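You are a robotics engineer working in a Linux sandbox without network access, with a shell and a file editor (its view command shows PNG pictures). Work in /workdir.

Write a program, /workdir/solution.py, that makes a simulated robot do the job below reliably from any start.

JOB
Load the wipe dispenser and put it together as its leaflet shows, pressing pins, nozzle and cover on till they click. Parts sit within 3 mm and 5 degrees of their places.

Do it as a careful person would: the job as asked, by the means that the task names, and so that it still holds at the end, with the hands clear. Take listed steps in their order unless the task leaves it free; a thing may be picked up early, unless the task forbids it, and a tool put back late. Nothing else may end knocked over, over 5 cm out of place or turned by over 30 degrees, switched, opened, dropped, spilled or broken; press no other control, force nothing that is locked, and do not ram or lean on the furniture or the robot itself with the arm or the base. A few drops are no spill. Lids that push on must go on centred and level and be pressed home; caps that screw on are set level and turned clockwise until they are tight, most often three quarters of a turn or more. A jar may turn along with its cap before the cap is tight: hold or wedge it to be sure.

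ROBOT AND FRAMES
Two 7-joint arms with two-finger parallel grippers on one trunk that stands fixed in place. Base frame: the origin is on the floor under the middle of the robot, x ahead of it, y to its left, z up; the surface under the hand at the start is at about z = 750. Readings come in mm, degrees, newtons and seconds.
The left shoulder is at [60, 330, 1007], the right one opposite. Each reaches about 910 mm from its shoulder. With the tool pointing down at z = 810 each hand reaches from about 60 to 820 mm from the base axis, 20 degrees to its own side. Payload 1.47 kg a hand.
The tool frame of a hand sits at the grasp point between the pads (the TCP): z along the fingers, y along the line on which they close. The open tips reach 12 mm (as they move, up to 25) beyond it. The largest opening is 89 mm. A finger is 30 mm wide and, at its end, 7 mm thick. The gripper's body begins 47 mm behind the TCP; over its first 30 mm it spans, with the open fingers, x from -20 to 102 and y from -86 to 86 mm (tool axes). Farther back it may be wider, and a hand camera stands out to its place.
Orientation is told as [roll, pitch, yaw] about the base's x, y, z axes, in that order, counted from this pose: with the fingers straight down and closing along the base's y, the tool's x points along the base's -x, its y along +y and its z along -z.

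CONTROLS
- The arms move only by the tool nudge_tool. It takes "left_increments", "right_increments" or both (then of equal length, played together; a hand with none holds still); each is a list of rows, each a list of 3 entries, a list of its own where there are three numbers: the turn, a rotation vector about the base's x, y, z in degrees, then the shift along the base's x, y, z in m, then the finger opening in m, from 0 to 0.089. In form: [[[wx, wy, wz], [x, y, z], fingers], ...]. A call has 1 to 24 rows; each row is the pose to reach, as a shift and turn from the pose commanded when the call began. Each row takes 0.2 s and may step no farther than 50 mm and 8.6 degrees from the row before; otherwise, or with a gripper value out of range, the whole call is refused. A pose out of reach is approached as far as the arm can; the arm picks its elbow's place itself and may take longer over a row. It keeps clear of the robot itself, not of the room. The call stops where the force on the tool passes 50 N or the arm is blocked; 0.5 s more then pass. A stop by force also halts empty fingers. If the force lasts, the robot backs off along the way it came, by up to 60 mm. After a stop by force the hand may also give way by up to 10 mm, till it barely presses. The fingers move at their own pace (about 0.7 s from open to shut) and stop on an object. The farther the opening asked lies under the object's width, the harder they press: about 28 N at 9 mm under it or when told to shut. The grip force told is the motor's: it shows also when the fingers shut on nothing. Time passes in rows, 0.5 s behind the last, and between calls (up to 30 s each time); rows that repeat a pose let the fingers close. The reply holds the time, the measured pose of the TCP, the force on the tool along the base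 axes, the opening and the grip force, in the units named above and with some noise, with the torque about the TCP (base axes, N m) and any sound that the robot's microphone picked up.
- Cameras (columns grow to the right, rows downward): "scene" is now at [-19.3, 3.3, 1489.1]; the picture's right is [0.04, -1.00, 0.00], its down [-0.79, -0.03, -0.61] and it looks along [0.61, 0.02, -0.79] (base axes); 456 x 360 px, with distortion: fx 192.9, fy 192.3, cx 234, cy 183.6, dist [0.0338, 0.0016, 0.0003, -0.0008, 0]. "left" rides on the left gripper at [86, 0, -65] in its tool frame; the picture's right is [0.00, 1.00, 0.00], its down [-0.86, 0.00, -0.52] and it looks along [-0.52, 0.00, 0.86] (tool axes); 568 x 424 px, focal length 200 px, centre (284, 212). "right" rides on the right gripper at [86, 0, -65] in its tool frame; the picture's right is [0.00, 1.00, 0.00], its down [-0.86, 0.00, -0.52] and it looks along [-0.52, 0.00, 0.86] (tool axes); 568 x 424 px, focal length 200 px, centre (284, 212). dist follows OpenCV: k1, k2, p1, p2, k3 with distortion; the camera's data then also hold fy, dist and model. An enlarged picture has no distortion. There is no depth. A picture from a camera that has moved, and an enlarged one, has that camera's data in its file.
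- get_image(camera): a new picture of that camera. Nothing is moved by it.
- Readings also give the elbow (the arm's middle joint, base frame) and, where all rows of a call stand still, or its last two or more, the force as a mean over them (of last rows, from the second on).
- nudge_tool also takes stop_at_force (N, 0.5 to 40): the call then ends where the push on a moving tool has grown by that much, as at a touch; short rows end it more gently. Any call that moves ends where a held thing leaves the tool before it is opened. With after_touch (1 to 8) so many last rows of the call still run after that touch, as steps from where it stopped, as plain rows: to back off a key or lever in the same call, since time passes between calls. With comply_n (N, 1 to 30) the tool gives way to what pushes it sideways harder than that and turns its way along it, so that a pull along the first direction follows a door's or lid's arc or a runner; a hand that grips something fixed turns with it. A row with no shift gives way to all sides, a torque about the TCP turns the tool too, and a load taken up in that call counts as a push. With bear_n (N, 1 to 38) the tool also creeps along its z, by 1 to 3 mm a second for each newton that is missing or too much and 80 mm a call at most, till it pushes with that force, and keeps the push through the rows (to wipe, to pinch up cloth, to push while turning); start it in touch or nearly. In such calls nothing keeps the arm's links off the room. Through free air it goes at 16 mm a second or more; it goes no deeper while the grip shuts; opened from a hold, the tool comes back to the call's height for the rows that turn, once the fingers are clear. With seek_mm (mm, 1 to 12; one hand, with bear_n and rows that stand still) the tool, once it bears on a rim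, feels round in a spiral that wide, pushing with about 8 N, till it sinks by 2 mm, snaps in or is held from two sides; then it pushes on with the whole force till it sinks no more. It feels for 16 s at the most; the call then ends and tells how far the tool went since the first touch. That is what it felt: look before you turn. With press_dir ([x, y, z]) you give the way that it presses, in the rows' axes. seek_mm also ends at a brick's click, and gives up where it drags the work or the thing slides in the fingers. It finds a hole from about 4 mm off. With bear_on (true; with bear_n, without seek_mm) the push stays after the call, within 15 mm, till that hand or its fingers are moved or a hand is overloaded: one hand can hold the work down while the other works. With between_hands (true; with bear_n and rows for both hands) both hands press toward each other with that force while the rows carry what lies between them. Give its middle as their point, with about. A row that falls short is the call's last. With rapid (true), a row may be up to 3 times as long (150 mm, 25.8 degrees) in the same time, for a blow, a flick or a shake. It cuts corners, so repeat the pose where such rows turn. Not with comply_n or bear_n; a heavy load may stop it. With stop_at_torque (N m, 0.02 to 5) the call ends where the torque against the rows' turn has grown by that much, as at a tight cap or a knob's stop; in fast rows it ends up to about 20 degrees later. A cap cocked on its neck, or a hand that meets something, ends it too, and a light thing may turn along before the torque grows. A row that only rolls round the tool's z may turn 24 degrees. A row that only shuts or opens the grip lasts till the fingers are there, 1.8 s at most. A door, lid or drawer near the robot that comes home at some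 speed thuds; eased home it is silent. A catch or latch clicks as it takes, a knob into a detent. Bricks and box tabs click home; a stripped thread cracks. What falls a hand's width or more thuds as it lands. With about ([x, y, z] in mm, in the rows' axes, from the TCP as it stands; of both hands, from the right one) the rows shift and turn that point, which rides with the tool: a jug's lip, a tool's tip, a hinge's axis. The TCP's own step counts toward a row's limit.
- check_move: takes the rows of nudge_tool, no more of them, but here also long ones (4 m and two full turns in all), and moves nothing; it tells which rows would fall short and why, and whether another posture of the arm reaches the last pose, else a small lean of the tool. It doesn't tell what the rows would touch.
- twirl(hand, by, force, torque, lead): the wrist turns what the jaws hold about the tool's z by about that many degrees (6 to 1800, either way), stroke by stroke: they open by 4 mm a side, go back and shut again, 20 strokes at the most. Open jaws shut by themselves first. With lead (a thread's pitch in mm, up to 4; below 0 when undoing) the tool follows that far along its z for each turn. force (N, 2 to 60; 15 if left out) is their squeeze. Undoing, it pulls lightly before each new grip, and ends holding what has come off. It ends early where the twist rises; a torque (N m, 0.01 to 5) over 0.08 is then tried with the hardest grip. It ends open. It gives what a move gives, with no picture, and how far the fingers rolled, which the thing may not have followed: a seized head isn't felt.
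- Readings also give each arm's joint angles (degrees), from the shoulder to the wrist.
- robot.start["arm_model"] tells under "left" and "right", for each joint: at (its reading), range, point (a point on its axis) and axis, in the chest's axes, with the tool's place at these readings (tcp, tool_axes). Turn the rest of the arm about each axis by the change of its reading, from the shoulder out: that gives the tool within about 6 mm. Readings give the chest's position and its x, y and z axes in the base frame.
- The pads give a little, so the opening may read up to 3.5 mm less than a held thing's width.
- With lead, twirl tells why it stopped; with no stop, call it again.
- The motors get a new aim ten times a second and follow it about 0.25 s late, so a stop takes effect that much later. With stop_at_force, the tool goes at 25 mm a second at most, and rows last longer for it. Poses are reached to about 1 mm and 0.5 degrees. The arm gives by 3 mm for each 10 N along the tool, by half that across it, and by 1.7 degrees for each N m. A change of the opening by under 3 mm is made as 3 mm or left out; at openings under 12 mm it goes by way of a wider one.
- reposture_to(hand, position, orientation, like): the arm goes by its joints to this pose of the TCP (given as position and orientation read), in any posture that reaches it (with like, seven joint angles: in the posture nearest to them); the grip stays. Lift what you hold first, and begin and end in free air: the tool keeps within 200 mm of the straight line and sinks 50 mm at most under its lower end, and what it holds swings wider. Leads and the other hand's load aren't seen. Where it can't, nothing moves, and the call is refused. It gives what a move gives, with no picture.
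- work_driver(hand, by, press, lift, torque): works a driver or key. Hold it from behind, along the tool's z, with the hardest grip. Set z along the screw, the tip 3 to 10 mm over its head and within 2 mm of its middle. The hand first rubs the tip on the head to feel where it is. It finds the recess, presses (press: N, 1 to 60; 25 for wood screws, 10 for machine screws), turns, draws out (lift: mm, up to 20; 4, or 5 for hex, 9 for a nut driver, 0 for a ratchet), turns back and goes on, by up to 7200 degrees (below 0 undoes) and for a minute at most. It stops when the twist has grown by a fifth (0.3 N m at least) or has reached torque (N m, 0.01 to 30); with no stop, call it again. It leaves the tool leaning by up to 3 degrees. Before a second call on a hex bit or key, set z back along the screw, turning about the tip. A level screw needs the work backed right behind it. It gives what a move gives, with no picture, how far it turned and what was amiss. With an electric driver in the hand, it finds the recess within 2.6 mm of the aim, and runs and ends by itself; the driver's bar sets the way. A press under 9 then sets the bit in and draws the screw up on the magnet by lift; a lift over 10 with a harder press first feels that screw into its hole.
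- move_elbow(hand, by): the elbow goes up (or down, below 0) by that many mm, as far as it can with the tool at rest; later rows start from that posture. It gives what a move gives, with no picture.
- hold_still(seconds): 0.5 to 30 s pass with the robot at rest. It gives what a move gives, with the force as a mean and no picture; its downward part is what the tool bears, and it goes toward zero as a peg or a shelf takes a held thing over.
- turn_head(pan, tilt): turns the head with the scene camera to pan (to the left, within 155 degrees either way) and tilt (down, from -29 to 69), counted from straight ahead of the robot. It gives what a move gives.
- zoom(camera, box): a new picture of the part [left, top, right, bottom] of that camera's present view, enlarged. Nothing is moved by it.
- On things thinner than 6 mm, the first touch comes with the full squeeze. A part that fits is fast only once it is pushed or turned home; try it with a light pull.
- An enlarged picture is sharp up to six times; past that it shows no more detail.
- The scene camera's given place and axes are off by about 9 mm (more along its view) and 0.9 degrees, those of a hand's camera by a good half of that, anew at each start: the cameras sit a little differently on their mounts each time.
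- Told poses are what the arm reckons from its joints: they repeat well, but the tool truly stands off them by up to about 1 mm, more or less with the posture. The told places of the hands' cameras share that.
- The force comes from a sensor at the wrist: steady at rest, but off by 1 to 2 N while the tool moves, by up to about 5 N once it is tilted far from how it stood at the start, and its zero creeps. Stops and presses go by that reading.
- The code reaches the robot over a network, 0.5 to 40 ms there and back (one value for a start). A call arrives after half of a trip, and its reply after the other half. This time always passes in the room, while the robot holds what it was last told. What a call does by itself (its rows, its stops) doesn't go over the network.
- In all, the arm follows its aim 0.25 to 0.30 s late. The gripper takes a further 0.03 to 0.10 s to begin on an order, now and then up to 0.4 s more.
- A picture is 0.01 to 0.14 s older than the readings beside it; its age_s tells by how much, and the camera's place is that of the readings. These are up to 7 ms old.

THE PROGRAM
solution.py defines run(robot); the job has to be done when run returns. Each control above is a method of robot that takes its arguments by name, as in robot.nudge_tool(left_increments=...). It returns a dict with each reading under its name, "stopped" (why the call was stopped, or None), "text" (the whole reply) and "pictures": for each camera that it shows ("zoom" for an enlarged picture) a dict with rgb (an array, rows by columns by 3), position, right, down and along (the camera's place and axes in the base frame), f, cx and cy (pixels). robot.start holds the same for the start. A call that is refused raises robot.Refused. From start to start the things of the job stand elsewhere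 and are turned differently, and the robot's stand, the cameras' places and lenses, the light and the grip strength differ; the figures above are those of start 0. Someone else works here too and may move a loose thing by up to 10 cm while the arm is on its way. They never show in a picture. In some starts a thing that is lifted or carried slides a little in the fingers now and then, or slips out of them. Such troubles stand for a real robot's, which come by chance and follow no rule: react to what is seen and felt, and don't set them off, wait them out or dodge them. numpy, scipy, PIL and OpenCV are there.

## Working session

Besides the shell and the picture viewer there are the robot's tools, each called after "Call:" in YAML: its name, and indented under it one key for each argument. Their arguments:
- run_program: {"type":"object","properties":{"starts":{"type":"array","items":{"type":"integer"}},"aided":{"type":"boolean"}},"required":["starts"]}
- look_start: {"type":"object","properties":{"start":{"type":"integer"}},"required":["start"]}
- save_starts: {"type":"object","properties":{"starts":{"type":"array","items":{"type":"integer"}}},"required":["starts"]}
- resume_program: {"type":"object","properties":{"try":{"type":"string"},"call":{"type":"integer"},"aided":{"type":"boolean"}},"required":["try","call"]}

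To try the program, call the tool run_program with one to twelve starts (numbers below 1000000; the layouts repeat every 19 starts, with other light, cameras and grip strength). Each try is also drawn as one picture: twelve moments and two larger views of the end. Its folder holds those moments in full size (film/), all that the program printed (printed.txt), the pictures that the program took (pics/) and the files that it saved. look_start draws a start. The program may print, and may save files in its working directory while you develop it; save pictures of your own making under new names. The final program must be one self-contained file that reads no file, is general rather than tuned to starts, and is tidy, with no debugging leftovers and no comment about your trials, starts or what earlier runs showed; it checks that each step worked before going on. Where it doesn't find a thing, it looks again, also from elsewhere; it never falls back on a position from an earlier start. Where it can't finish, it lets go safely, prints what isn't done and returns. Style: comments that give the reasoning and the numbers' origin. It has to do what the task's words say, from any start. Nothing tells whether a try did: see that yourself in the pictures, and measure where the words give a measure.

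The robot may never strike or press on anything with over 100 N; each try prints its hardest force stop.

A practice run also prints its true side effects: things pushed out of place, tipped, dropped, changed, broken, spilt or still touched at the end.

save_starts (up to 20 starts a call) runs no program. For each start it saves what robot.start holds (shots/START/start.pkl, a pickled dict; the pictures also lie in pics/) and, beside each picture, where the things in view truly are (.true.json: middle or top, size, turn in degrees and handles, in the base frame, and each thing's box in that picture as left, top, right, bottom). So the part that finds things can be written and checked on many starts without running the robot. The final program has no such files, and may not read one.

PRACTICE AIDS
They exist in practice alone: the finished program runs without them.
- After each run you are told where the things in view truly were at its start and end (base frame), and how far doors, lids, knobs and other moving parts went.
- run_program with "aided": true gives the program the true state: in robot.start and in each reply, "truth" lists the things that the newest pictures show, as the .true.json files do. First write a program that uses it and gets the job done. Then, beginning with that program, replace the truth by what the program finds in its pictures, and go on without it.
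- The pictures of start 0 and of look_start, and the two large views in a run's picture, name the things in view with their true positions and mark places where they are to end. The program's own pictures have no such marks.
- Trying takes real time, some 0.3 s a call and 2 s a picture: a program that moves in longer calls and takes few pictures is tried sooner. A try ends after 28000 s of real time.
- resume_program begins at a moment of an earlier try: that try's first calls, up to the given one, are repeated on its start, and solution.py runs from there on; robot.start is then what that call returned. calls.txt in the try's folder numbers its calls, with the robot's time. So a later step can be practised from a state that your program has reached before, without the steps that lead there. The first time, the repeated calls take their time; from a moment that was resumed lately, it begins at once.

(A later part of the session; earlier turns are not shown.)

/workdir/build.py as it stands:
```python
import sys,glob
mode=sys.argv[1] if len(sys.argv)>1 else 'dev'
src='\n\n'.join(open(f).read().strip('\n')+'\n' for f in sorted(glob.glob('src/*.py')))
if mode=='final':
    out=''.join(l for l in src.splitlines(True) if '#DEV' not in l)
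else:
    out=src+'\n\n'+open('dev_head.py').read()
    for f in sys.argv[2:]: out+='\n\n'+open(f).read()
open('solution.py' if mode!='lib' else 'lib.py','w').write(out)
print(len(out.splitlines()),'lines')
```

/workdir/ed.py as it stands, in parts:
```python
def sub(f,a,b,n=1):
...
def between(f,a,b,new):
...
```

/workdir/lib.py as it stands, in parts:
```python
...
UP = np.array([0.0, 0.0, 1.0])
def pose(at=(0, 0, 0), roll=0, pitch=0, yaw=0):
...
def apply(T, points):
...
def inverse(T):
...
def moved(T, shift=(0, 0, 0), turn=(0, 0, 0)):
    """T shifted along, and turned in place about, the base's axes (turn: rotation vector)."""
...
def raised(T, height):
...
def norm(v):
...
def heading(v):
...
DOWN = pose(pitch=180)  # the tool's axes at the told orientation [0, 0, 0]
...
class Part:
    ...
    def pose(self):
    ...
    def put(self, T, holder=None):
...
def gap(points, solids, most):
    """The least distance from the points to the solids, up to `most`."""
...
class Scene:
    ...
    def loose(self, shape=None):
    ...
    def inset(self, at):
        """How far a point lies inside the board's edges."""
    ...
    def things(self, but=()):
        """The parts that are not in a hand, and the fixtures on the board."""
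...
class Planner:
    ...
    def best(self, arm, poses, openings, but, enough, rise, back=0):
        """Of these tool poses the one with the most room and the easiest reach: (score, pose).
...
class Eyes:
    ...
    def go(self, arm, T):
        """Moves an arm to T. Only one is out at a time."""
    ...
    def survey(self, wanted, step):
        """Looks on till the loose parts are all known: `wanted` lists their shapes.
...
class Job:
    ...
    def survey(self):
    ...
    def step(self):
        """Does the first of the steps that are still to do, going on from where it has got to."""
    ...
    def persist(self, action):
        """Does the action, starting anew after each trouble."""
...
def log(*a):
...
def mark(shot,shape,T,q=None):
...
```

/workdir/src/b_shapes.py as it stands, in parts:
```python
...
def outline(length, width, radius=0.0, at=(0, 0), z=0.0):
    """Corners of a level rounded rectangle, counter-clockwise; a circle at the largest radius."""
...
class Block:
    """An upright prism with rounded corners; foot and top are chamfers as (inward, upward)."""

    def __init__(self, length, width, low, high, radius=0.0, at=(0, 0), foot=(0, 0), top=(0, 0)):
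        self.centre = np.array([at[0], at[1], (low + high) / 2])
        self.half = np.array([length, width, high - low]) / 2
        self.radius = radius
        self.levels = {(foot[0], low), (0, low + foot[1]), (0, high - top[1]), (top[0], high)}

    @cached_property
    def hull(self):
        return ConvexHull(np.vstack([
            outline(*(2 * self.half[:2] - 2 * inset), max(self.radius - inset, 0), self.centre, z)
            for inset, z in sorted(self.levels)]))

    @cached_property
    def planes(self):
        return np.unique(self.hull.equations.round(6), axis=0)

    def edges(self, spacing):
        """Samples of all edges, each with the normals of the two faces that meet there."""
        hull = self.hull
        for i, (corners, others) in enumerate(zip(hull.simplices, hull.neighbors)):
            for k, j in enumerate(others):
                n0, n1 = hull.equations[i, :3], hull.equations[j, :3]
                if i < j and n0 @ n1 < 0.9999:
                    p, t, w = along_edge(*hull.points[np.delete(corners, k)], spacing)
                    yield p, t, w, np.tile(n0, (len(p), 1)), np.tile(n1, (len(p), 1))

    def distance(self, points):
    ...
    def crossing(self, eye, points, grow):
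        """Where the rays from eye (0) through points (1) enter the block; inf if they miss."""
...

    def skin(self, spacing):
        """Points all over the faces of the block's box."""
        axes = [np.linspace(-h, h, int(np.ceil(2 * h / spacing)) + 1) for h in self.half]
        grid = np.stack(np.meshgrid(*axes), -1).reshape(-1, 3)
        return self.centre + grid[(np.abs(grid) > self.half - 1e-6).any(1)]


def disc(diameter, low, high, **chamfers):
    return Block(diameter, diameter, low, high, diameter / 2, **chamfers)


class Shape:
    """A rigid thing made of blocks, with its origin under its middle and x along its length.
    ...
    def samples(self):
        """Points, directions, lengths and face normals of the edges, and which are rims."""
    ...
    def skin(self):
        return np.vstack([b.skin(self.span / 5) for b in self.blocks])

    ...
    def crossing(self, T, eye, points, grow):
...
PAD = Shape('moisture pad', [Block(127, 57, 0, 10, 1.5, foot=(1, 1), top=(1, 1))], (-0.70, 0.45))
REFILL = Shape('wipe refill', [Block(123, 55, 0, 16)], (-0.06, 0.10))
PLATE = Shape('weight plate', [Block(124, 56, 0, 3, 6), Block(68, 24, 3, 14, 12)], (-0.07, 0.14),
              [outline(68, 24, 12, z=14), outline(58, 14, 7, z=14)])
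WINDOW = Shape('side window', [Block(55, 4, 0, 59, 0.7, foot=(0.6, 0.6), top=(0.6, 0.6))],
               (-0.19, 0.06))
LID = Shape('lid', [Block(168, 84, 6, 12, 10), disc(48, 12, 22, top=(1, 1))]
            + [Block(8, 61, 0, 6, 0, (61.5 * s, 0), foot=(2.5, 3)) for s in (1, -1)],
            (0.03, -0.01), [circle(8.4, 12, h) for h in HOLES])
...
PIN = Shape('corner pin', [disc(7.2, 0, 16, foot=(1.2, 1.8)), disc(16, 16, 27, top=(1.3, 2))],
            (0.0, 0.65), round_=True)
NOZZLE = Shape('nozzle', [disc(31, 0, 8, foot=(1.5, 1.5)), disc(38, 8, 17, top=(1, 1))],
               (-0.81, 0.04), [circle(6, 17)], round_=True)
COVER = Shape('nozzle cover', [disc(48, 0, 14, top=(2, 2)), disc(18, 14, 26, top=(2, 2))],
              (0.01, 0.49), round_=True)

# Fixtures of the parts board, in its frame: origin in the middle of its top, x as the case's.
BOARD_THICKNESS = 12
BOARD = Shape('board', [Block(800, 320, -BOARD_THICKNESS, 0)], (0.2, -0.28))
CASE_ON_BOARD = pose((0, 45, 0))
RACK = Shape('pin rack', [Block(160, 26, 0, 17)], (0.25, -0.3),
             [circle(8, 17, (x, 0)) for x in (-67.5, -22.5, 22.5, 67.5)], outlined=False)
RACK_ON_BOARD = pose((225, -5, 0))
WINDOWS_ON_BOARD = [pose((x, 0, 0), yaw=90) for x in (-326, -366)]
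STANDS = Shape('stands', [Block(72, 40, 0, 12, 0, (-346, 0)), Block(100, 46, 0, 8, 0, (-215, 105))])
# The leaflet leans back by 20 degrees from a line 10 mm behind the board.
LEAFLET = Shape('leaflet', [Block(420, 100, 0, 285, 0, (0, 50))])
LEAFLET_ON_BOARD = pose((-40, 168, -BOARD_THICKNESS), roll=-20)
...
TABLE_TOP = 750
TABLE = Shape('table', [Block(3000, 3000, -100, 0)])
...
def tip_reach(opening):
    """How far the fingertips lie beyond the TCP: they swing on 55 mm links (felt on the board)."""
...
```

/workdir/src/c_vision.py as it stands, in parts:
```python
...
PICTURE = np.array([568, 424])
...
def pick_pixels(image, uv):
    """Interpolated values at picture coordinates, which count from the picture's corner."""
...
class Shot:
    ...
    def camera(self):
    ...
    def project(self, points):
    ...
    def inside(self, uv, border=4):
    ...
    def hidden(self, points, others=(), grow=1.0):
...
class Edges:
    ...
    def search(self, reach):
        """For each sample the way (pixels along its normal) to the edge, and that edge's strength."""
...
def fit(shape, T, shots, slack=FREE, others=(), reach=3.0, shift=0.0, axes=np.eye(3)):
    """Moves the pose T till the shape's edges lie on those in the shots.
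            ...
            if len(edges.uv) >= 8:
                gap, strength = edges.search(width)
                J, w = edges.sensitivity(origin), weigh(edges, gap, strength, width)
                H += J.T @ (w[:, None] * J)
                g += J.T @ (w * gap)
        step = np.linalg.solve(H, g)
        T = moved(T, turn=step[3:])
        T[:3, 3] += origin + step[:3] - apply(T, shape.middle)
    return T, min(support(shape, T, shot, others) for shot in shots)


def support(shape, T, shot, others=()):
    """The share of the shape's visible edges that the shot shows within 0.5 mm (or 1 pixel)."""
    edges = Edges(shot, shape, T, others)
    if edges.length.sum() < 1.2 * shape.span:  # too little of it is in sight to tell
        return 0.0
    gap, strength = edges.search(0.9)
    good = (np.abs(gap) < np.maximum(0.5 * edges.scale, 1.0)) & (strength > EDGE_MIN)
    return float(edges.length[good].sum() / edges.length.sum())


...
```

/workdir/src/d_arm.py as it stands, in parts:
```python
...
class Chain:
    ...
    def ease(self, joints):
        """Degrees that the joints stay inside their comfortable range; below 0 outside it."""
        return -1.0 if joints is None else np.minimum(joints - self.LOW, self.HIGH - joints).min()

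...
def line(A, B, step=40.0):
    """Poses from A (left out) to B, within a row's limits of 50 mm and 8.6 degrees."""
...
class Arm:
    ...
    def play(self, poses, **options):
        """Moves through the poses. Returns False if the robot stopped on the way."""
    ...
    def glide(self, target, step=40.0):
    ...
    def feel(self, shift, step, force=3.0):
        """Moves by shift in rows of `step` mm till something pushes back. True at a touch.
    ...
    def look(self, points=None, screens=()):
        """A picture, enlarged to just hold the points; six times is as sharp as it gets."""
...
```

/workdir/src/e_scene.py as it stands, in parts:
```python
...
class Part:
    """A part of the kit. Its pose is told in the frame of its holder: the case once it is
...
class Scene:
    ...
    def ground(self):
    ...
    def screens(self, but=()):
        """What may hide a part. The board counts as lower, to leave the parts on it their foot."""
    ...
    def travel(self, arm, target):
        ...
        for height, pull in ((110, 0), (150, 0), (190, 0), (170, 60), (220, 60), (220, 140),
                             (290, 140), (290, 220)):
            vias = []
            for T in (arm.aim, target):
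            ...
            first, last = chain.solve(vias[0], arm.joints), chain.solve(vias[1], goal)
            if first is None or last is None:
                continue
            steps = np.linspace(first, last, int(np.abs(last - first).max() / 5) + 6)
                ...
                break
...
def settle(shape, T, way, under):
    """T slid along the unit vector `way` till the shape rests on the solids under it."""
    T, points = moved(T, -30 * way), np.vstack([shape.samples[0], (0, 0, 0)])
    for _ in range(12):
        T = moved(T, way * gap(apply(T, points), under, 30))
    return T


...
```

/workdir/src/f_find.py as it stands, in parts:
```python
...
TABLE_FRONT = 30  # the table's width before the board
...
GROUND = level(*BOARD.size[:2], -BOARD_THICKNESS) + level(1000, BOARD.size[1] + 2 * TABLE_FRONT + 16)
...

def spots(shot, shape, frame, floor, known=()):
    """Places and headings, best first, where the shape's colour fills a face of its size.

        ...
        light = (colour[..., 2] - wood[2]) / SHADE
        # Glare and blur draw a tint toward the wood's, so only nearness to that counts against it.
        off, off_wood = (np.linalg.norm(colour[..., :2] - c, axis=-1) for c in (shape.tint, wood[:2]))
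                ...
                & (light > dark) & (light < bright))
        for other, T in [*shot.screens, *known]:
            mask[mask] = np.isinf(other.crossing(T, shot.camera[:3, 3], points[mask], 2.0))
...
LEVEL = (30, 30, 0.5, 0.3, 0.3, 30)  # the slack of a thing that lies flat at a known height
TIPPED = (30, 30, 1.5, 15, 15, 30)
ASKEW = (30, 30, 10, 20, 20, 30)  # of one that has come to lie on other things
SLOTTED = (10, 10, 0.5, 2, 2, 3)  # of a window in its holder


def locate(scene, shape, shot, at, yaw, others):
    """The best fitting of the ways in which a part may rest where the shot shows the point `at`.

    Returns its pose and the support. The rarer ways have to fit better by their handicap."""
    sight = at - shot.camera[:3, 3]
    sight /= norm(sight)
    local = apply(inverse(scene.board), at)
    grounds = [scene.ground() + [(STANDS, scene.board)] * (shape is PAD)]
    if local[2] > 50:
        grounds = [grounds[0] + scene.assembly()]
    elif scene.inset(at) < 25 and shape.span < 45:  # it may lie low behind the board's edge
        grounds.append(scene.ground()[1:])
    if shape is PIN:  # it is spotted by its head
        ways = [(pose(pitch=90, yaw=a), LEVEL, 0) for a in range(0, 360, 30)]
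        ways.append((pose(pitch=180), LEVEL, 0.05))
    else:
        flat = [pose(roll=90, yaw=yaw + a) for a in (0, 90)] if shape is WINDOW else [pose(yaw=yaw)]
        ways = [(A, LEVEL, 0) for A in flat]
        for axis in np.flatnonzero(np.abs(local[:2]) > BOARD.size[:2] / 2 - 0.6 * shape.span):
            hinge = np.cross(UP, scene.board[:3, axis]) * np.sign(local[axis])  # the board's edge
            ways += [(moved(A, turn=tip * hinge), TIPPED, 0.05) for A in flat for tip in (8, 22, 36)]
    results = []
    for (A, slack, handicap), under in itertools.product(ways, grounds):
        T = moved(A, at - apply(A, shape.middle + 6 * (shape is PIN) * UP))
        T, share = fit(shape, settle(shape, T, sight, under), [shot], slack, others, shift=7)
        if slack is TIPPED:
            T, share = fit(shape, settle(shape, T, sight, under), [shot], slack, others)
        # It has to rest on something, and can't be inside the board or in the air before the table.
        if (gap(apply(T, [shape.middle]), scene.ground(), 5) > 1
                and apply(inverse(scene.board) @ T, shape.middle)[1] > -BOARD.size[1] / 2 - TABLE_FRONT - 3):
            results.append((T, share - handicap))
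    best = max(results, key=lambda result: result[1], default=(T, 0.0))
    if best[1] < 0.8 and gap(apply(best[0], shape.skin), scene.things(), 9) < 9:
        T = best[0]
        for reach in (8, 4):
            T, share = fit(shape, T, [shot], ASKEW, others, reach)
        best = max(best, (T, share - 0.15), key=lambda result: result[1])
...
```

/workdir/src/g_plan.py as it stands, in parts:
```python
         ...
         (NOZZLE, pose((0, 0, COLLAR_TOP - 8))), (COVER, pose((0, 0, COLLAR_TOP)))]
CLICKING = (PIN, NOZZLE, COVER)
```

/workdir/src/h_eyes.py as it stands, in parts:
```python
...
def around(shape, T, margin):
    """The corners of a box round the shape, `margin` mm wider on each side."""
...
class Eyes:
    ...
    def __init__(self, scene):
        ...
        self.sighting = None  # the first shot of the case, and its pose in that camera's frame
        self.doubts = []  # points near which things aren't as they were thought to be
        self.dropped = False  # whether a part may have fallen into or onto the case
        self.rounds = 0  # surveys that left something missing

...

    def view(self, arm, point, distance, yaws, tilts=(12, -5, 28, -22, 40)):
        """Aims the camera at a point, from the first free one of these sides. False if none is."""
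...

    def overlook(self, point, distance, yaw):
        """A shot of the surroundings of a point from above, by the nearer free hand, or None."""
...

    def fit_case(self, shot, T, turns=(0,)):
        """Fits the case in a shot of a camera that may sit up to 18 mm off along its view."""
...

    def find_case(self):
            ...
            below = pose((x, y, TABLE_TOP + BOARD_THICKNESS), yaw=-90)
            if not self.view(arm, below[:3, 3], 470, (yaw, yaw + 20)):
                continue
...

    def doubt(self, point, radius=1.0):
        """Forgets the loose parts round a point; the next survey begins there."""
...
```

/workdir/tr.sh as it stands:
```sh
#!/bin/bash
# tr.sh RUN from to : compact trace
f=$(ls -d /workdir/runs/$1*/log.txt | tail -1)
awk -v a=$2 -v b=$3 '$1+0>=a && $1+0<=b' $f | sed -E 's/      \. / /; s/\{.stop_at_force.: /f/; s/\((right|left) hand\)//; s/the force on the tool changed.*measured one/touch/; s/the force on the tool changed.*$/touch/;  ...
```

View /workdir/pics/m1.png

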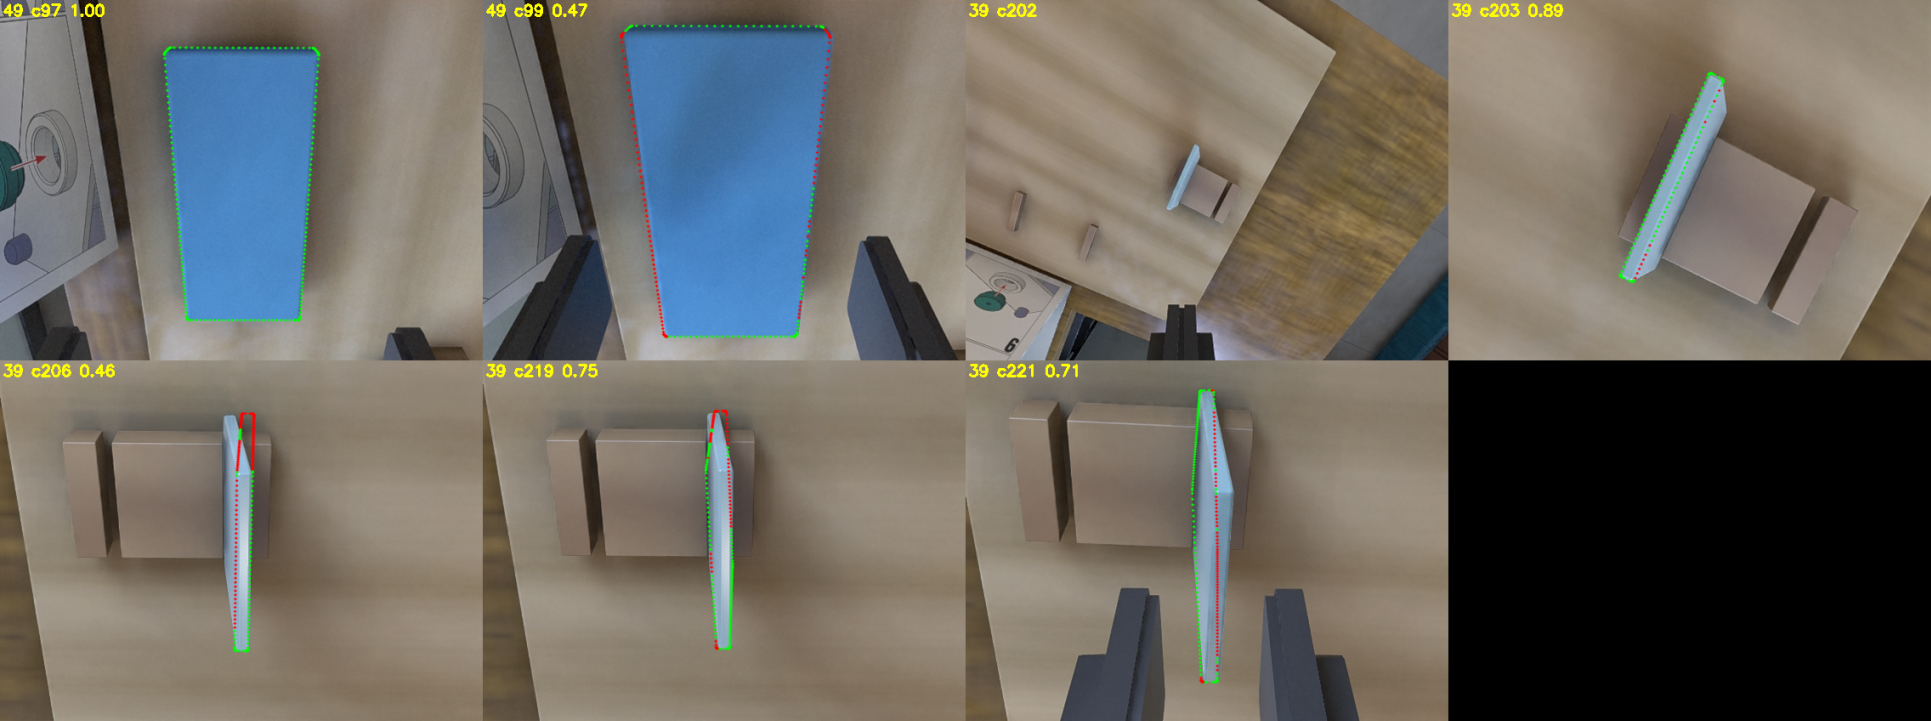

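```bash
cd /workdir && cat > x_t.py <<'EOF'
def run(robot):
    job=Job(robot); sc=job.scene; job.persist(job.eyes.prepare); job.survey()
    def truth(name,near):
        t=[x for x in TRUTH['last']['things' ] if name in x['name']] if isinstance(TRUTH['last'],dict) else [x for x in TRUTH['last'] if name in x['name']]
        x=min(t,key=lambda x:norm(near-x['centre'])); return np.array(x['centre']),x['yaw']
    for sh,force in ((REFILL,3),(REFILL,5),(PLATE,4),(LID,4),(NOZZLE,3),(COVER,3),(PIN,3),(PAD,4)):
      try:
        part=sc.loose(sh)[0 if force!=5 else 1]
        top=apply(part.pose,sh.size[2]*UP) if sh is not PIN else apply(part.pose,21*UP)+8*UP
        ways=[pose(yaw=a)[:3,0]*30 for a in range(0,360,30)] if sh is not PIN else [part.pose[:3,2]*s for s in (30,-30)]
        way=max(ways,key=lambda w:min(gap(apply(moved(part.pose,w),sh.skin),sc.things([part]),60),sc.inset(part.middle+w)-20))
        if sh is PAD: way=np.array([-12.,0,0])
        if sh is LID: top=apply(part.pose,(45,0,12))
        poses=[pose(top+8*UP,yaw=y)@DOWN@pose((0,0,-tip_reach(0))) for y in range(0,360,20)]
        for arm in sorted(job.arms,key=lambda a:norm(a.chain.shoulder-top)):
            f=job.planner.best(arm,poses,(0,),[part],6,40)
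            if f: break
        arm.order=0; job.eyes.go(arm,raised(f[1],60)); arm.look(); c0,y0=truth(sh.name,part.middle)
        arm.glide(f[1]); arm.feel(-12*UP,1.5,2); z=arm.tool[2,3]
        arm.play([arm.aim]*2+line(arm.aim,moved(arm.aim,way),5),bear_n=force); F=arm.force; dz=arm.tool[2,3]-z; st=arm.stopped
        arm.aim=arm.tool; arm.glide(raised(arm.aim,70),15); arm.look(); c1,y1=truth(sh.name,part.middle+way)
        print(sh.name,force,way.round(),'moved',c1-c0,'turn',y1-y0,'F',F,'dz',round(dz,1),st)
        part.put(moved(part.pose,c1-c0))
      except Exception as e: print(sh.name,repr(e)[:200])
EOF
python3 build.py dev x_t.py
```

```text
1810 lines
```

Call:
run_program:
  starts: [38]
  aided: true

```text
start 38: the program ran to its end; ended at 176 s after 121 calls; force stops 1, the hardest at 50 N; side effects: none; picture: runs/025_start38/film.png
truly, at the start (base frame, mm): moisture pad middle [660.0, 225.0, 775.0], turned -90.0 degrees; wipe refill middle [567.0, 189.0, 770.0], turned 68.0 degrees; wipe refill middle [461.0, 248.0, 770.0], turned 91.0 degrees; weight plate middle [447.0, 62.0, 769.0], turned -80.0 degrees; side window middle [555.0, 376.0, 792.0], turned 0.0 degrees; side window middle [555.0, 336.0, 792.0], turned 0.0 degrees; dispenser lid middle [665.0, -280.0, 773.0], turned 127.0 degrees; corner pin middle [585.0, -122.0, 770.0], turned 21.0 degrees; corner pin middle [492.0, -208.0, 770.0], turned -105.0 degrees; corner pin middle [460.0, -155.0, 770.0], turned 113.0 degrees; corner pin middle [485.0, -95.0, 770.0], turned 27.0 degrees; nozzle middle [398.0, -121.0, 770.0], turned 172.0 degrees; nozzle cover middle [488.0, -286.0, 775.0], turned -179.0 degrees; dispenser case middle [600.0, 10.0, 798.0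], turned -90.0 degrees; dispenser parts board middle [555.0, 10.0, 764.0], turned -90.0 degrees; wet wipe middle [829.0, -236.0, 759.0], its own corners [[840.0, -217.0, 756.0], [875.0, -194.0, 753.0], [780.0, -283.0, 772.0], [788.0, -295.0, 750.0]], 27% lying open
truly, at the end (base frame, mm): moisture pad middle [649.0, 225.0, 775.0], turned -90.0 degrees; wipe refill middle [554.0, 210.0, 770.0], turned 66.0 degrees; wipe refill middle [462.0, 277.0, 770.0], turned 91.0 degrees; weight plate middle [471.0, 48.0, 769.0], turned -80.0 degrees; side window middle [555.0, 375.0, 792.0], turned 0.0 degrees; side window middle [555.0, 335.0, 792.0], turned 0.0 degrees; dispenser lid middle [665.0, -310.0, 773.0], turned 127.0 degrees; corner pin middle [587.0, -123.0, 769.0], turned -15.0 degrees; corner pin middle [494.0, -208.0, 770.0], turned -15.0 degrees; corner pin middle [458.0, -156.0, 770.0], turned -157.0 degrees; corner pin middle [486.0, -97.0, 770.0], turned -63.0 degrees; nozzle middle [398.0, -121.0, 770.0], turned 172.0 degrees; nozzle cover middle [467.0, -299.0, 775.0], turned -179.0 degrees; dispenser case middle [600.0, 10.0, 798.0], turned -90.0 degrees; dispenser leaflet middle [821.0, 50.0, 883.0], turned -90.0 degrees; dispenser parts board middle [555.0, 10.0, 764.0], turned -90.0 degrees
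truly, parts that move: navy bottle lid turns from 0 (shut) to 150 (open) degrees: -0 at the start, -0 to -0 on the way, -0 at the end
wipe refill 3 [ 0. 30.  0.] moved [ 1. 29.  0.] turn 0.0 F [-0.4 -0.8  3.7] dz -0.1 None
wipe refill 5 [-15.  26.   0.] moved [-13.  21.   0.] turn -2.0 F [ 0.7 -2.8  4.1] dz -0.1 None
weight plate 4 [ 26. -15.   0.] moved [ 24. -14.   0.] turn 0.0 F [-1.2  0.2  4.1] dz -0.1 None
lid 4 [ -0. -30.   0.] moved [  0. -30.   0.] turn 0.0 F [1.5 1.3 3.6] dz -0.2 None
nozzle Retry('the right arm was stopped: stopped in row 4 (right hand): the force on the tool passed its limit at 50 N (the readings are from after the stop); the commanded pose is now the measured one')
nozzle cover 3 [-26. -15.   0.] moved [-21. -13.   0.] turn 0.0 F [1.5 0.9 2.9] dz -0.3 None
corner pin 3 [28. 11.  0.] moved [ 1.  1. -1.] turn 54.0 F [0.3 0.1 0.4] dz -1.2 None
moisture pad 4 [-12.   0.   0.] moved [-11.   0.   0.] turn 0.0 F [1.3 0.2 3.6] dz -0.3 None
```

```bash
cd /workdir; n=$(grep -n "passed its limit" runs/025_start38/log.txt | head -1 | cut -d: -f2 | awk '{print $1}'); grep "found nozzle" runs/025_start38/log.txt; Q=1 ./tr.sh 025_start38 $((n-7)) $((n+2))
```

```text
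  50 found nozzle cover [487.7 -285.5 762.1 | -0.0 -0.0 -90.1]
  50 found nozzle [393.0 -118.0 750.2 | -0.0 0.0 -90.1]
 89 r 8 f2} [692.7 -315.4 798.3 | 0.0 -0.0 160.0] F [ 0.7 -0.1 0.7] w 0.0 22.8 q [2, 42, -1, 84, 1, 53, 21] stop 8 : touch
 90 r 8 {'bear_n': 4} [693.1 -345.1 798.1 | -0.1 0.1 159.9] F [1.5 1.3 3.6] w 0.0 22.1 q [-1, 42, -1, 85, 1, 53, 18] 
 91 r 7 [691.9 -346.0 865.5 | 0.0 -0.0 160.0] F [0.37 0.29 0.23] w 0.0 23.0 q [0, 37, -1, 82, 1, 61, 18] 
 93 r 0 reposture [392.2 -118.1 860.6 | 0.0 -0.1 -160.2] F [0.4 0.3 0. ] w 0.0 23.1 q [29, -5, 4, 142, 0, 43, 12] 
 94 r 3 [393.1 -118.2 859.8 | 0.0 0.0 -160.2] F [ 0.79 -0.09 0.4 ] w 0.0 22.5 q [28, -5, 4, 142, 0, 43, 12] 
 96 r 4 [392.2 -118.6 803.2 | 0.1 -0.5 -160.2] F [-0.98 0.14 6.46] w 0.0 22.5 q [28, 3, 4, 144, 0, 33, 13] stop 4 : the force on the tool passed its l
 97 r 8 [487.8 -285.3 881.2 | 0.1 -0.0 160.0] F [ 0.44 -0.05 0.55] w 0.0 22.8 q [14, -1, -8, 133, 0, 48, 26] 
```

```bash
cd /workdir && cp -r src src_v024 && python3 - <<'EOF'
from ed import *
# ---- shapes
between('b_shapes.py','    def skin(self, spacing):','\n\ndef disc','''    def skin(self, spacing):
        """Points all over the block's faces."""
        axes = [np.linspace(-h, h, int(np.ceil(2 * h / spacing)) + 1) for h in self.half]
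        grid = np.stack(np.meshgrid(*axes), -1).reshape(-1, 3)
        grid = grid[(np.abs(grid) > self.half - 1e-6).any(1)]
        if self.radius:
            beyond = np.maximum(np.abs(grid[:, :2]) - self.half[:2] + self.radius, 0)
            length = np.maximum(np.linalg.norm(beyond, axis=1, keepdims=True), self.radius)
            grid[:, :2] -= np.sign(grid[:, :2]) * beyond * (1 - self.radius / length)
        return self.centre + grid
''')
between('b_shapes.py','''    @cached_property
    def corners(self):''','''    @cached_property
    def skin(self):''','''    @cached_property
    def surface(self):
        """Points strewn evenly over the outer faces, and their normals."""
        triangles = np.vstack([b.hull.points[b.hull.simplices] for b in self.blocks])
        normals = np.vstack([b.hull.equations[:, :3] for b in self.blocks])
        areas = np.linalg.norm(np.cross(*(triangles[:, 1:] - triangles[:, :1]).swapaxes(0, 1)), axis=1)
        dice = np.random.default_rng(0)
        some = dice.choice(len(areas), 240, p=areas / areas.sum())
        points = np.einsum('ij,ijk->ik', dice.dirichlet((1, 1, 1), len(some)), triangles[some])
        outer = self.distance(np.eye(4), points + 2 * normals[some]) > 0
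        return points[outer], normals[some][outer]

''')
sub('b_shapes.py',"""              [outline(68, 24, 12, z=14), outline(58, 14, 7, z=14)])""","""              [outline(124, 56, 6, z=3), outline(68, 24, 12, z=14), outline(58, 14, 7, z=14)],
              outlined=False)  # its sides mirror the board""")
sub('b_shapes.py',"LEAFLET = Shape('leaflet', [Block(420, 100, 0, 285, 0, (0, 50))])","LEAFLET = Shape('leaflet', [Block(420, 100, 0, 285, 0, (0, 50))], (0.03, 0))")
sub('b_shapes.py',"BOARD = Shape('board', [Block(800, 320, -BOARD_THICKNESS, 0)], (0.2, -0.28))","BOARD = Shape('board', [Block(800, 320, -BOARD_THICKNESS, 0)])")
between('b_shapes.py',"RACK = Shape(","RACK_ON_BOARD","RACK = Shape('pin rack', [Block(160, 26, 0, 17)])\n")
# ---- vision
sub('c_vision.py',"    return T, min(support(shape, T, shot, others) for shot in shots)","    return T, min(support(shape, T, shot, others, 0.5 * len(shots)) for shot in shots)")
sub('c_vision.py','''def support(shape, T, shot, others=()):
    """The share of the shape's visible edges that the shot shows within 0.5 mm (or 1 pixel)."""''','''def support(shape, T, shot, others, within):
    """The share of the shape's visible edges that the shot shows `within` so many mm, or a pixel.

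    One view fits to 0.5 mm; each further one disagrees with it by about as much again."""''')
sub('c_vision.py',"""    gap, strength = edges.search(0.9)
    good = (np.abs(gap) < np.maximum(0.5 * edges.scale, 1.0))""","""    gap, strength = edges.search(within + 0.4)
    good = (np.abs(gap) < np.maximum(within * edges.scale, 1.0))""")
sub('e_scene.py',"""    T, points = moved(T, -30 * way), np.vstack([shape.samples[0], (0, 0, 0)])
    for _ in range(12):
        T = moved(T, way * gap(apply(T, points), under, 30))""","""    T = moved(T, -30 * way)
    for _ in range(12):
        T = moved(T, way * gap(apply(T, shape.skin), under, 30))""")
sub('e_scene.py',"""            if first is None or last is None:
                continue""","""            if min(chain.ease(first), chain.ease(last)) < -10:
                continue""")
sub('d_arm.py',"return -1.0 if joints is None else","return -99.0 if joints is None else")
sub('b_shapes.py',"        return np.vstack([b.skin(self.span / 5) for b in self.blocks])","        return np.vstack([b.skin(self.span / 8) for b in self.blocks])")
# ---- finding
sub('f_find.py','''def spots(shot, shape, frame, floor, known=()):''','''def tinted(colour, shape, behind):
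    """Where colours are those of the shape rather than of what lies behind it.

    Glare and blur draw a tint toward the latter, so only nearness to that counts against it."""
    off, off_behind = (np.linalg.norm(colour[..., :2] - c, axis=-1) for c in (shape.tint, behind))
    return (off < 0.2 + 0.45 * norm(shape.tint)) & (off < 1.2 * off_behind)


def spots(shot, shape, frame, floor, known=()):''')
between('f_find.py',"        # Glare and blur draw a tint toward the wood's","        for other, T in","        mask = seen & tinted(colour, shape, wood[:2]) & (light > dark) & (light < bright)\n")
between('f_find.py',"ASKEW = (30",None,'''ASKEW = (30, 30, 10, 20, 20, 30)  # of one that has come to lie on other things
SLOTTED = (10, 10, 0.5, 5, 2, 3)  # of a window in its holder, in its own axes


def locate(scene, shape, shot, at, yaw, others):
    """The best fitting of the ways in which a part may lie on the ground where the shot shows `at`.

    Returns its pose and the support. The rarer ways have to fit better by their handicap."""
    sight = at - shot.camera[:3, 3]
    sight /= norm(sight)
    local = apply(inverse(scene.board), at)
    grounds = [scene.ground() + [(STANDS, scene.board)] * (shape is PAD)]
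    if scene.inset(at) < 25 and shape.span < 45:  # it may lie low behind the board's edge
        grounds.append(scene.ground()[1:])
    if shape is PIN:  # it is spotted by its head
        ways = [(pose(pitch=90, yaw=a), LEVEL, 0) for a in range(0, 360, 30)]
        ways.append((pose(pitch=180), LEVEL, 0.05))
    else:
        flat = [pose(roll=90, yaw=yaw + a) for a in (0, 90)] if shape is WINDOW else [pose(yaw=yaw)]
        ways = [(moved(A, turn=a * UP), LEVEL, 0) for A in flat for a in ((0,) if shape.round else (0, -4, 4))]
        for axis in np.flatnonzero(np.abs(local[:2]) > BOARD.size[:2] / 2 - 0.6 * shape.span):
            hinge = np.cross(UP, scene.board[:3, axis]) * np.sign(local[axis])  # the board's edge
            ways += [(moved(A, turn=tip * hinge), TIPPED, 0.05) for A in flat for tip in (8, 22, 36)]
    results = [(pose(at), 0.0)]
    for (A, slack, handicap), under in itertools.product(ways, grounds):
        T = moved(A, at - apply(A, shape.middle + 6 * (shape is PIN) * UP))
        T, share = fit(shape, settle(shape, T, sight, under), [shot], slack, others, shift=5 + shape.span / 8)
        if slack is TIPPED:
            T, share = fit(shape, settle(shape, T, sight, under), [shot], slack, others)
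        # It can't be inside the board, or in the air before the table.
        if (gap(apply(T, shape.skin), scene.ground(), 0) > -3.5
                and apply(inverse(scene.board) @ T, shape.middle)[1] > -BOARD.size[1] / 2 - TABLE_FRONT - 3):
            results.append((T, share - handicap))
    return max(results, key=lambda result: result[1])


class Evidence:
    """What a shot tells, on a coarse grid, about a shape whose pose is unknown."""

    STRIDE = 3

    def __init__(self, shot, shape, solids):
        self.shot, camera = shot, shot.camera
        uv = grid(*(np.arange(self.STRIDE / 2, n, self.STRIDE) for n in PICTURE))[..., :2]
        rays = np.dstack([(uv - shot.centre) / shot.f, np.ones(uv.shape[:2])]).reshape(-1, 3)
        solids = [*shot.screens, *solids]
        depths = np.array([s.crossing(T, camera[:3, 3], apply(camera, rays), 0) for s, T in solids])
        nearest, self.depth = depths.argmin(0), depths.min(0).reshape(uv.shape[:2])
        colour = pick_pixels(shot.colours, uv).reshape(-1, 3)
        wood = np.median(colour[np.array([s in (BOARD, TABLE) for s, _ in solids])[nearest], :2], 0)
        behind = np.array([s.tint or wood for s, _ in solids])[nearest]
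        # Before a thing of the same colour, the shape's colour proves next to nothing.
        proof = np.where(np.linalg.norm(behind - shape.tint, axis=1) < 0.15, 0.15, 1)
        self.gain = np.where(tinted(colour, shape, behind), proof, -1).reshape(uv.shape[:2])

    def at(self, points):
        """1 for points that show in the shape's colour, -1 in another, 0 for hidden ones."""
        uv, depth = self.shot.project(points)
        column, row = np.moveaxis(np.clip(uv, 0, PICTURE - 3).astype(int) // self.STRIDE, -1, 0)
        return self.gain[row, column] * (self.shot.inside(uv) & (depth < self.depth[row, column] + 1))


def swarm(shape, shots, solids, centre):
    """Poses, best first, in which the shape covers most of what has its colour in all the shots.

    Searched is every turn and every place within 150 mm of centre and 110 mm over the table.
    The best of many random poses each climb on by random steps that get smaller."""
    views, dice = [Evidence(shot, shape, solids) for shot in shots], np.random.default_rng(0)
    points, normals = shape.surface[0] - shape.middle, shape.surface[1]

    def score(middles, turns):
        world, total = middles[:, None] + points @ turns.swapaxes(1, 2), 0
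        for view in views:
            sight = view.shot.camera[:3, 3] - middles
            sight = np.einsum('ij,ijk->ik', sight / np.linalg.norm(sight, axis=1, keepdims=True), turns)
            total = total + (view.at(world) * np.maximum(sight @ normals.T, 0)).sum(1)
        return total

    middles = (*centre[:2], TABLE_TOP) + dice.uniform((-150, -150, 0), (150, 150, 110), (300000, 3))
    middles = middles[np.argsort(-sum(view.at(middles) for view in views))[:int(60 * shape.span)]]
    turns = Rotation.from_quat(dice.normal(size=(len(middles), 4))).as_matrix()
    best = np.argsort(-score(middles, turns))[:60]
    middles, turns = middles[best], turns[best]
    for size in np.geomspace(0.3, 0.02, 16):  # of the span, and in radians
        steps = dice.normal(0, size, (len(middles), 30, 6)) * (dice.random((len(middles), 30, 6)) < 0.6)
        steps[:, 0] = 0
        middles = (middles[:, None] + 0.7 * shape.span * steps[..., :3]).reshape(-1, 3)
        turns = Rotation.from_rotvec(steps[..., 3:].reshape(-1, 3)).as_matrix() @ np.repeat(turns, 30, 0)
        scores = score(middles, turns).reshape(-1, 30)
        order = np.argsort(-scores.max(1))[:max(len(scores) - 3, 20)]
        best = 30 * order + scores.argmax(1)[order]
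        middles, turns = middles[best], turns[best]
    for middle, turn in zip(middles, turns):
        T = np.eye(4)
        T[:3] = np.column_stack([turn, middle - turn @ shape.middle])
        yield T


def discover(scene, shape, shots, centre):
    """The pose of a part that may lie anyhow near centre, from shots of several sides, and its support."""
    others = scene.screens()
    solids = scene.things() + scene.ground() + [(LEAFLET, scene.board @ LEAFLET_ON_BOARD)]
    best = (None, 0.0)
    for T in swarm(shape, shots, solids, centre):
        T = fit(shape, T, shots, ASKEW, others, 2 + shape.span / 15)[0]
        share = np.median([support(shape, T, shot, others, 1.0) for shot in shots])
        if share > best[1] and -3.5 < gap(apply(T, shape.skin), solids, 9) < 5:  # it rests on something
            best = (T, share)
        if best[1] > 0.92:
            break
    T = best[0]
    if shape in SLABS and T is not None and T[2, 2] < 0:  # both its sides are alike
        best = (T @ pose(shape.middle * 2, roll=180), best[1])
    return best
''')
sub('b_shapes.py',"\n# Fixtures of the parts board","SLABS = (PAD, REFILL, WINDOW)\n\n# Fixtures of the parts board")
# ---- eyes
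between('h_eyes.py',"    def overlook(self","    def fit_case",'''    def overlook(self, point, distance, yaw, tilts=(12, -5, 28, -22, 40)):
        """A shot of the surroundings of a point from above, by the nearer free hand, or None."""
        for arm in sorted(self.scene.arms, key=lambda a: (bool(a.held), norm(a.chain.shoulder - point))):
            if self.view(arm, point, distance, yaw + np.array([0, 20, 50, 80, 130]), tilts):
                return arm.look(point + 0.6 * distance * grid((-1, 1), (-1, 1)).reshape(-1, 3))
        return None

''')
sub('h_eyes.py',"def view(self, arm, point, distance, yaws, tilts=(12, -5, 28, -22, 40)):","def view(self, arm, point, distance, yaws, tilts):")
sub('h_eyes.py',"470, (yaw, yaw + 20)):","470, (yaw, yaw + 20), (12, -5, 28)):")
sub('h_eyes.py',"""        self.doubts = []  # points near which things aren't as they were thought to be
        self.dropped = False  # whether a part may have fallen into or onto the case
""","""        self.doubts = []  # (shape, point): where a part was lost sight of
        self.hints = []  # (support, shape, point): where one showed, but in no usual pose
""")
between('h_eyes.py',"    def doubt(self",None,'''    def doubt(self, part, radius=0.0):
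        """Forgets a part and the loose ones round it; the next survey begins there."""
        self.doubts.append((part.shape, part.middle))
        gone = [part] + [p for p in self.scene.loose() if norm(p.middle - part.middle) < radius]
        self.scene.parts = [p for p in self.scene.parts if p not in gone]

    def survey(self, wanted, step):
        """Looks on till the loose parts are all known: `wanted` lists their shapes.
        step: the shape and seat of the part that is next to go in."""
        scene = self.scene
        doubts, self.doubts, self.hints = self.doubts, [], []
        for shape, point in doubts:
            self.scan(wanted, (*apply(inverse(scene.board), point)[:2], 280, 25), step)
            self.hunt(wanted, shape, point)
        places = [(200, -20, 370, 25), (-200, -20, 370, 25), (0, -110, 300, 90), (0, 130, 300, 200),
                  *[(x, y, 270, 120) for x in (310, 130, -130, -310) for y in (-110, 90)]]
        if scene.active is scene.arms[0]:
            places[:2] = places[1::-1]
        for place in places:
            self.scan(wanted, place)
        for _, shape, point in sorted(self.hints, key=lambda hint: -hint[0])[:3]:
            self.hunt(wanted, shape, point)
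        if self.missing(wanted) and step[0] in self.missing(wanted) and self.rounds:
            self.hunt(wanted, step[0], scene.case.middle)
        self.rounds += bool(self.missing(wanted))

    def missing(self, wanted):
        """The plate comes first: in part or as a whole it can pass for a window or a refill."""
        shapes = [s for s in dict.fromkeys(wanted) if len(self.scene.loose(s)) < wanted.count(s)]
        return sorted(shapes, key=lambda s: (s is not PLATE, -s.span))

    def register(self, shape, T):
        scene = self.scene
        if gap(apply(T, [shape.middle]), [(p.shape, p.pose) for p in scene.parts], 5) > 1.5:
            scene.parts.append(Part(shape, T))
            log('found', shape.name, T)  #DEV

    def scan(self, wanted, place, step=(None, None)):
        """Seeks the missing parts in their usual poses, from over a place (x, y, distance, yaw)."""
        if not self.missing(wanted):
            return
        x, y, distance, yaw = place
        # Other sides give other glare and show what stood hidden.
        shot = self.overlook(apply(self.scene.board, (x, y, 0)), distance, (yaw + 70 * self.rounds) % 210)
        for shape in self.missing(wanted) if shot else ():
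            found = self.in_seats(shot, shape, step[1] if shape is step[0] else None)
            if shape is not WINDOW or PLATE not in self.missing(wanted):
                found = itertools.chain(found, self.on_ground(shot, shape))
            for T in found:
                self.register(shape, T)
                if shape not in self.missing(wanted):
                    break

    def in_seats(self, shot, shape, seat):
        """The poses of windows in their holder, and of a part that has fallen into its seat."""
        scene = self.scene
        places = [(scene.board @ slot, SLOTTED) for slot in WINDOWS_ON_BOARD if shape is WINDOW]
        if seat is not None:
            places.append((scene.case.pose @ raised(seat, STANDING.get(shape, 0)), (5, 5, 4, 4, 4, 8)))
        for T, slack in places:
            if shot.inside(shot.project(around(shape, T, 0))[0]).all():
                close = shot.arm.look(around(shape, T, 12))
                T, share = fit(shape, T, [close], slack, scene.things(), shift=5, axes=T[:3, :3])
                mark(close, shape, T, share)  #DEV
                log('slot', T, share)  #DEV
                if share > 0.7:
                    yield T

    def on_ground(self, shot, shape):
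        """The poses of parts that lie on the board, on the table or over the edge between them."""
        scene = self.scene
        known = [(p.shape, p.pose) for p in scene.parts] + [(LEAFLET, scene.board @ LEAFLET_ON_BOARD)]
        for at, yaw in spots(shot, shape, scene.board, GROUND, known):
            T, share = locate(scene, shape, shot, at, yaw, scene.screens())
            mark(shot, shape, T, share)  #DEV
            if 0.4 < share < 0.9:  # an enlarged picture settles the doubt
                close = shot.arm.look(around(shape, T, 15))
                T, share = locate(scene, shape, close, at, heading(T[:3, 0]), scene.screens())
                mark(close, shape, T, share)  #DEV
            log('spot', shape.name, T, share)  #DEV
            if share > (0.7 if self.rounds else 0.8):
                yield T
            else:
                self.hints.append((share, shape, at))

    def hunt(self, wanted, shape, point):
        """Seeks a missing part in any pose near a point: from above, and slanting from two sides."""
        if shape not in self.missing(wanted):
            return
        point = np.array([*point[:2], self.scene.board[2, 3] + 35])
        shots = [self.overlook(point, 250, (yaw + 70 * self.rounds) % 210, tilts)
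                 for yaw, tilts in ((25, (-14, 38, -5)), (115, (-14, 38, 28)), (115, (12, 28, -5)))]
        shots = [shot for shot in shots if shot]
        T, share = discover(self.scene, shape, shots, point) if len(shots) > 1 else (None, 0.0)
        log('hunt', shape.name, point, T, share, len(shots))  #DEV
        hunted(self.scene, shape, shots, point, T, share)  #DEV
        if share > 0.7:
            self.register(shape, T)
''')
sub('g_plan.py',"CLICKING = (PIN, NOZZLE, COVER)","STANDING = {PIN: 11.5, NOZZLE: 4.5, COVER: 6}  # the parts that click, and how high they stand till then")
EOF
grep -n "CLICKING\|doubt\|dropped\|corners\b" src/*.py | grep -v "^src/h_eyes\|^src/b_sh"; grep -h " check " runs/024_*/log.txt | awk -F'[][]' '{split($2,a," "); printf "%s %s\n", a[3], $3}' | awk '$2<0.9' | sort -n | tr '\n' ';'; grep -h "passed its" runs/024_*/log.txt | cut -c1-120
```

```text
src/g_plan.py:60:        # case and rack that takes leaning fingers, and the pin near one of their corners.
src/i_job.py:12:    if shape in CLICKING:
src/i_job.py:56:            self.eyes.doubt(part.middle)
src/i_job.py:87:            self.eyes.doubt(part.middle, 150)
src/i_job.py:93:            self.eyes.doubt(part.middle)
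src/i_job.py:140:            self.eyes.doubt(T[:3, 3], 200)
src/i_job.py:187:            if shape in (WINDOW, *CLICKING):
src/i_job.py:194:                stands = shape in CLICKING or (shape is WINDOW and height > 2)
src/i_job.py:223:        self.eyes.doubt(part.middle)
src/i_job.py:224:        self.placed, self.eyes.dropped = None, True
src/i_job.py:242:        if share > 0.75 and part.shape in CLICKING:
src/i_job.py:270:            if push[2] > (41 if shape in CLICKING else 12) or height < -4:
src/i_job.py:292:            if self.eyes.doubts or not (self.placed or self.carrier or self.scene.loose(shape)):
src/i_job.py:309:        if shape in CLICKING or (shape is WINDOW and self.placed.local[2, 3] > seat[2, 3] + 1):
9.9  0.0 off ;10.7  0.0 off ;10.8  0.89 off ;10.9  0.0 off ;11.0  0.0 off ;12.0  0.84 off ;12.1  0.82 off ;53.3  0.86 off ;69.8  0.18 off ; 323      . l 3  [472.4 -113.7 875.1 | 0.4 0.8 160.0] F [-0.35  1.6  23.7 ] w 0.0 22.1 q [48, 30, -1, 91, 1, 58, 27] sto
```

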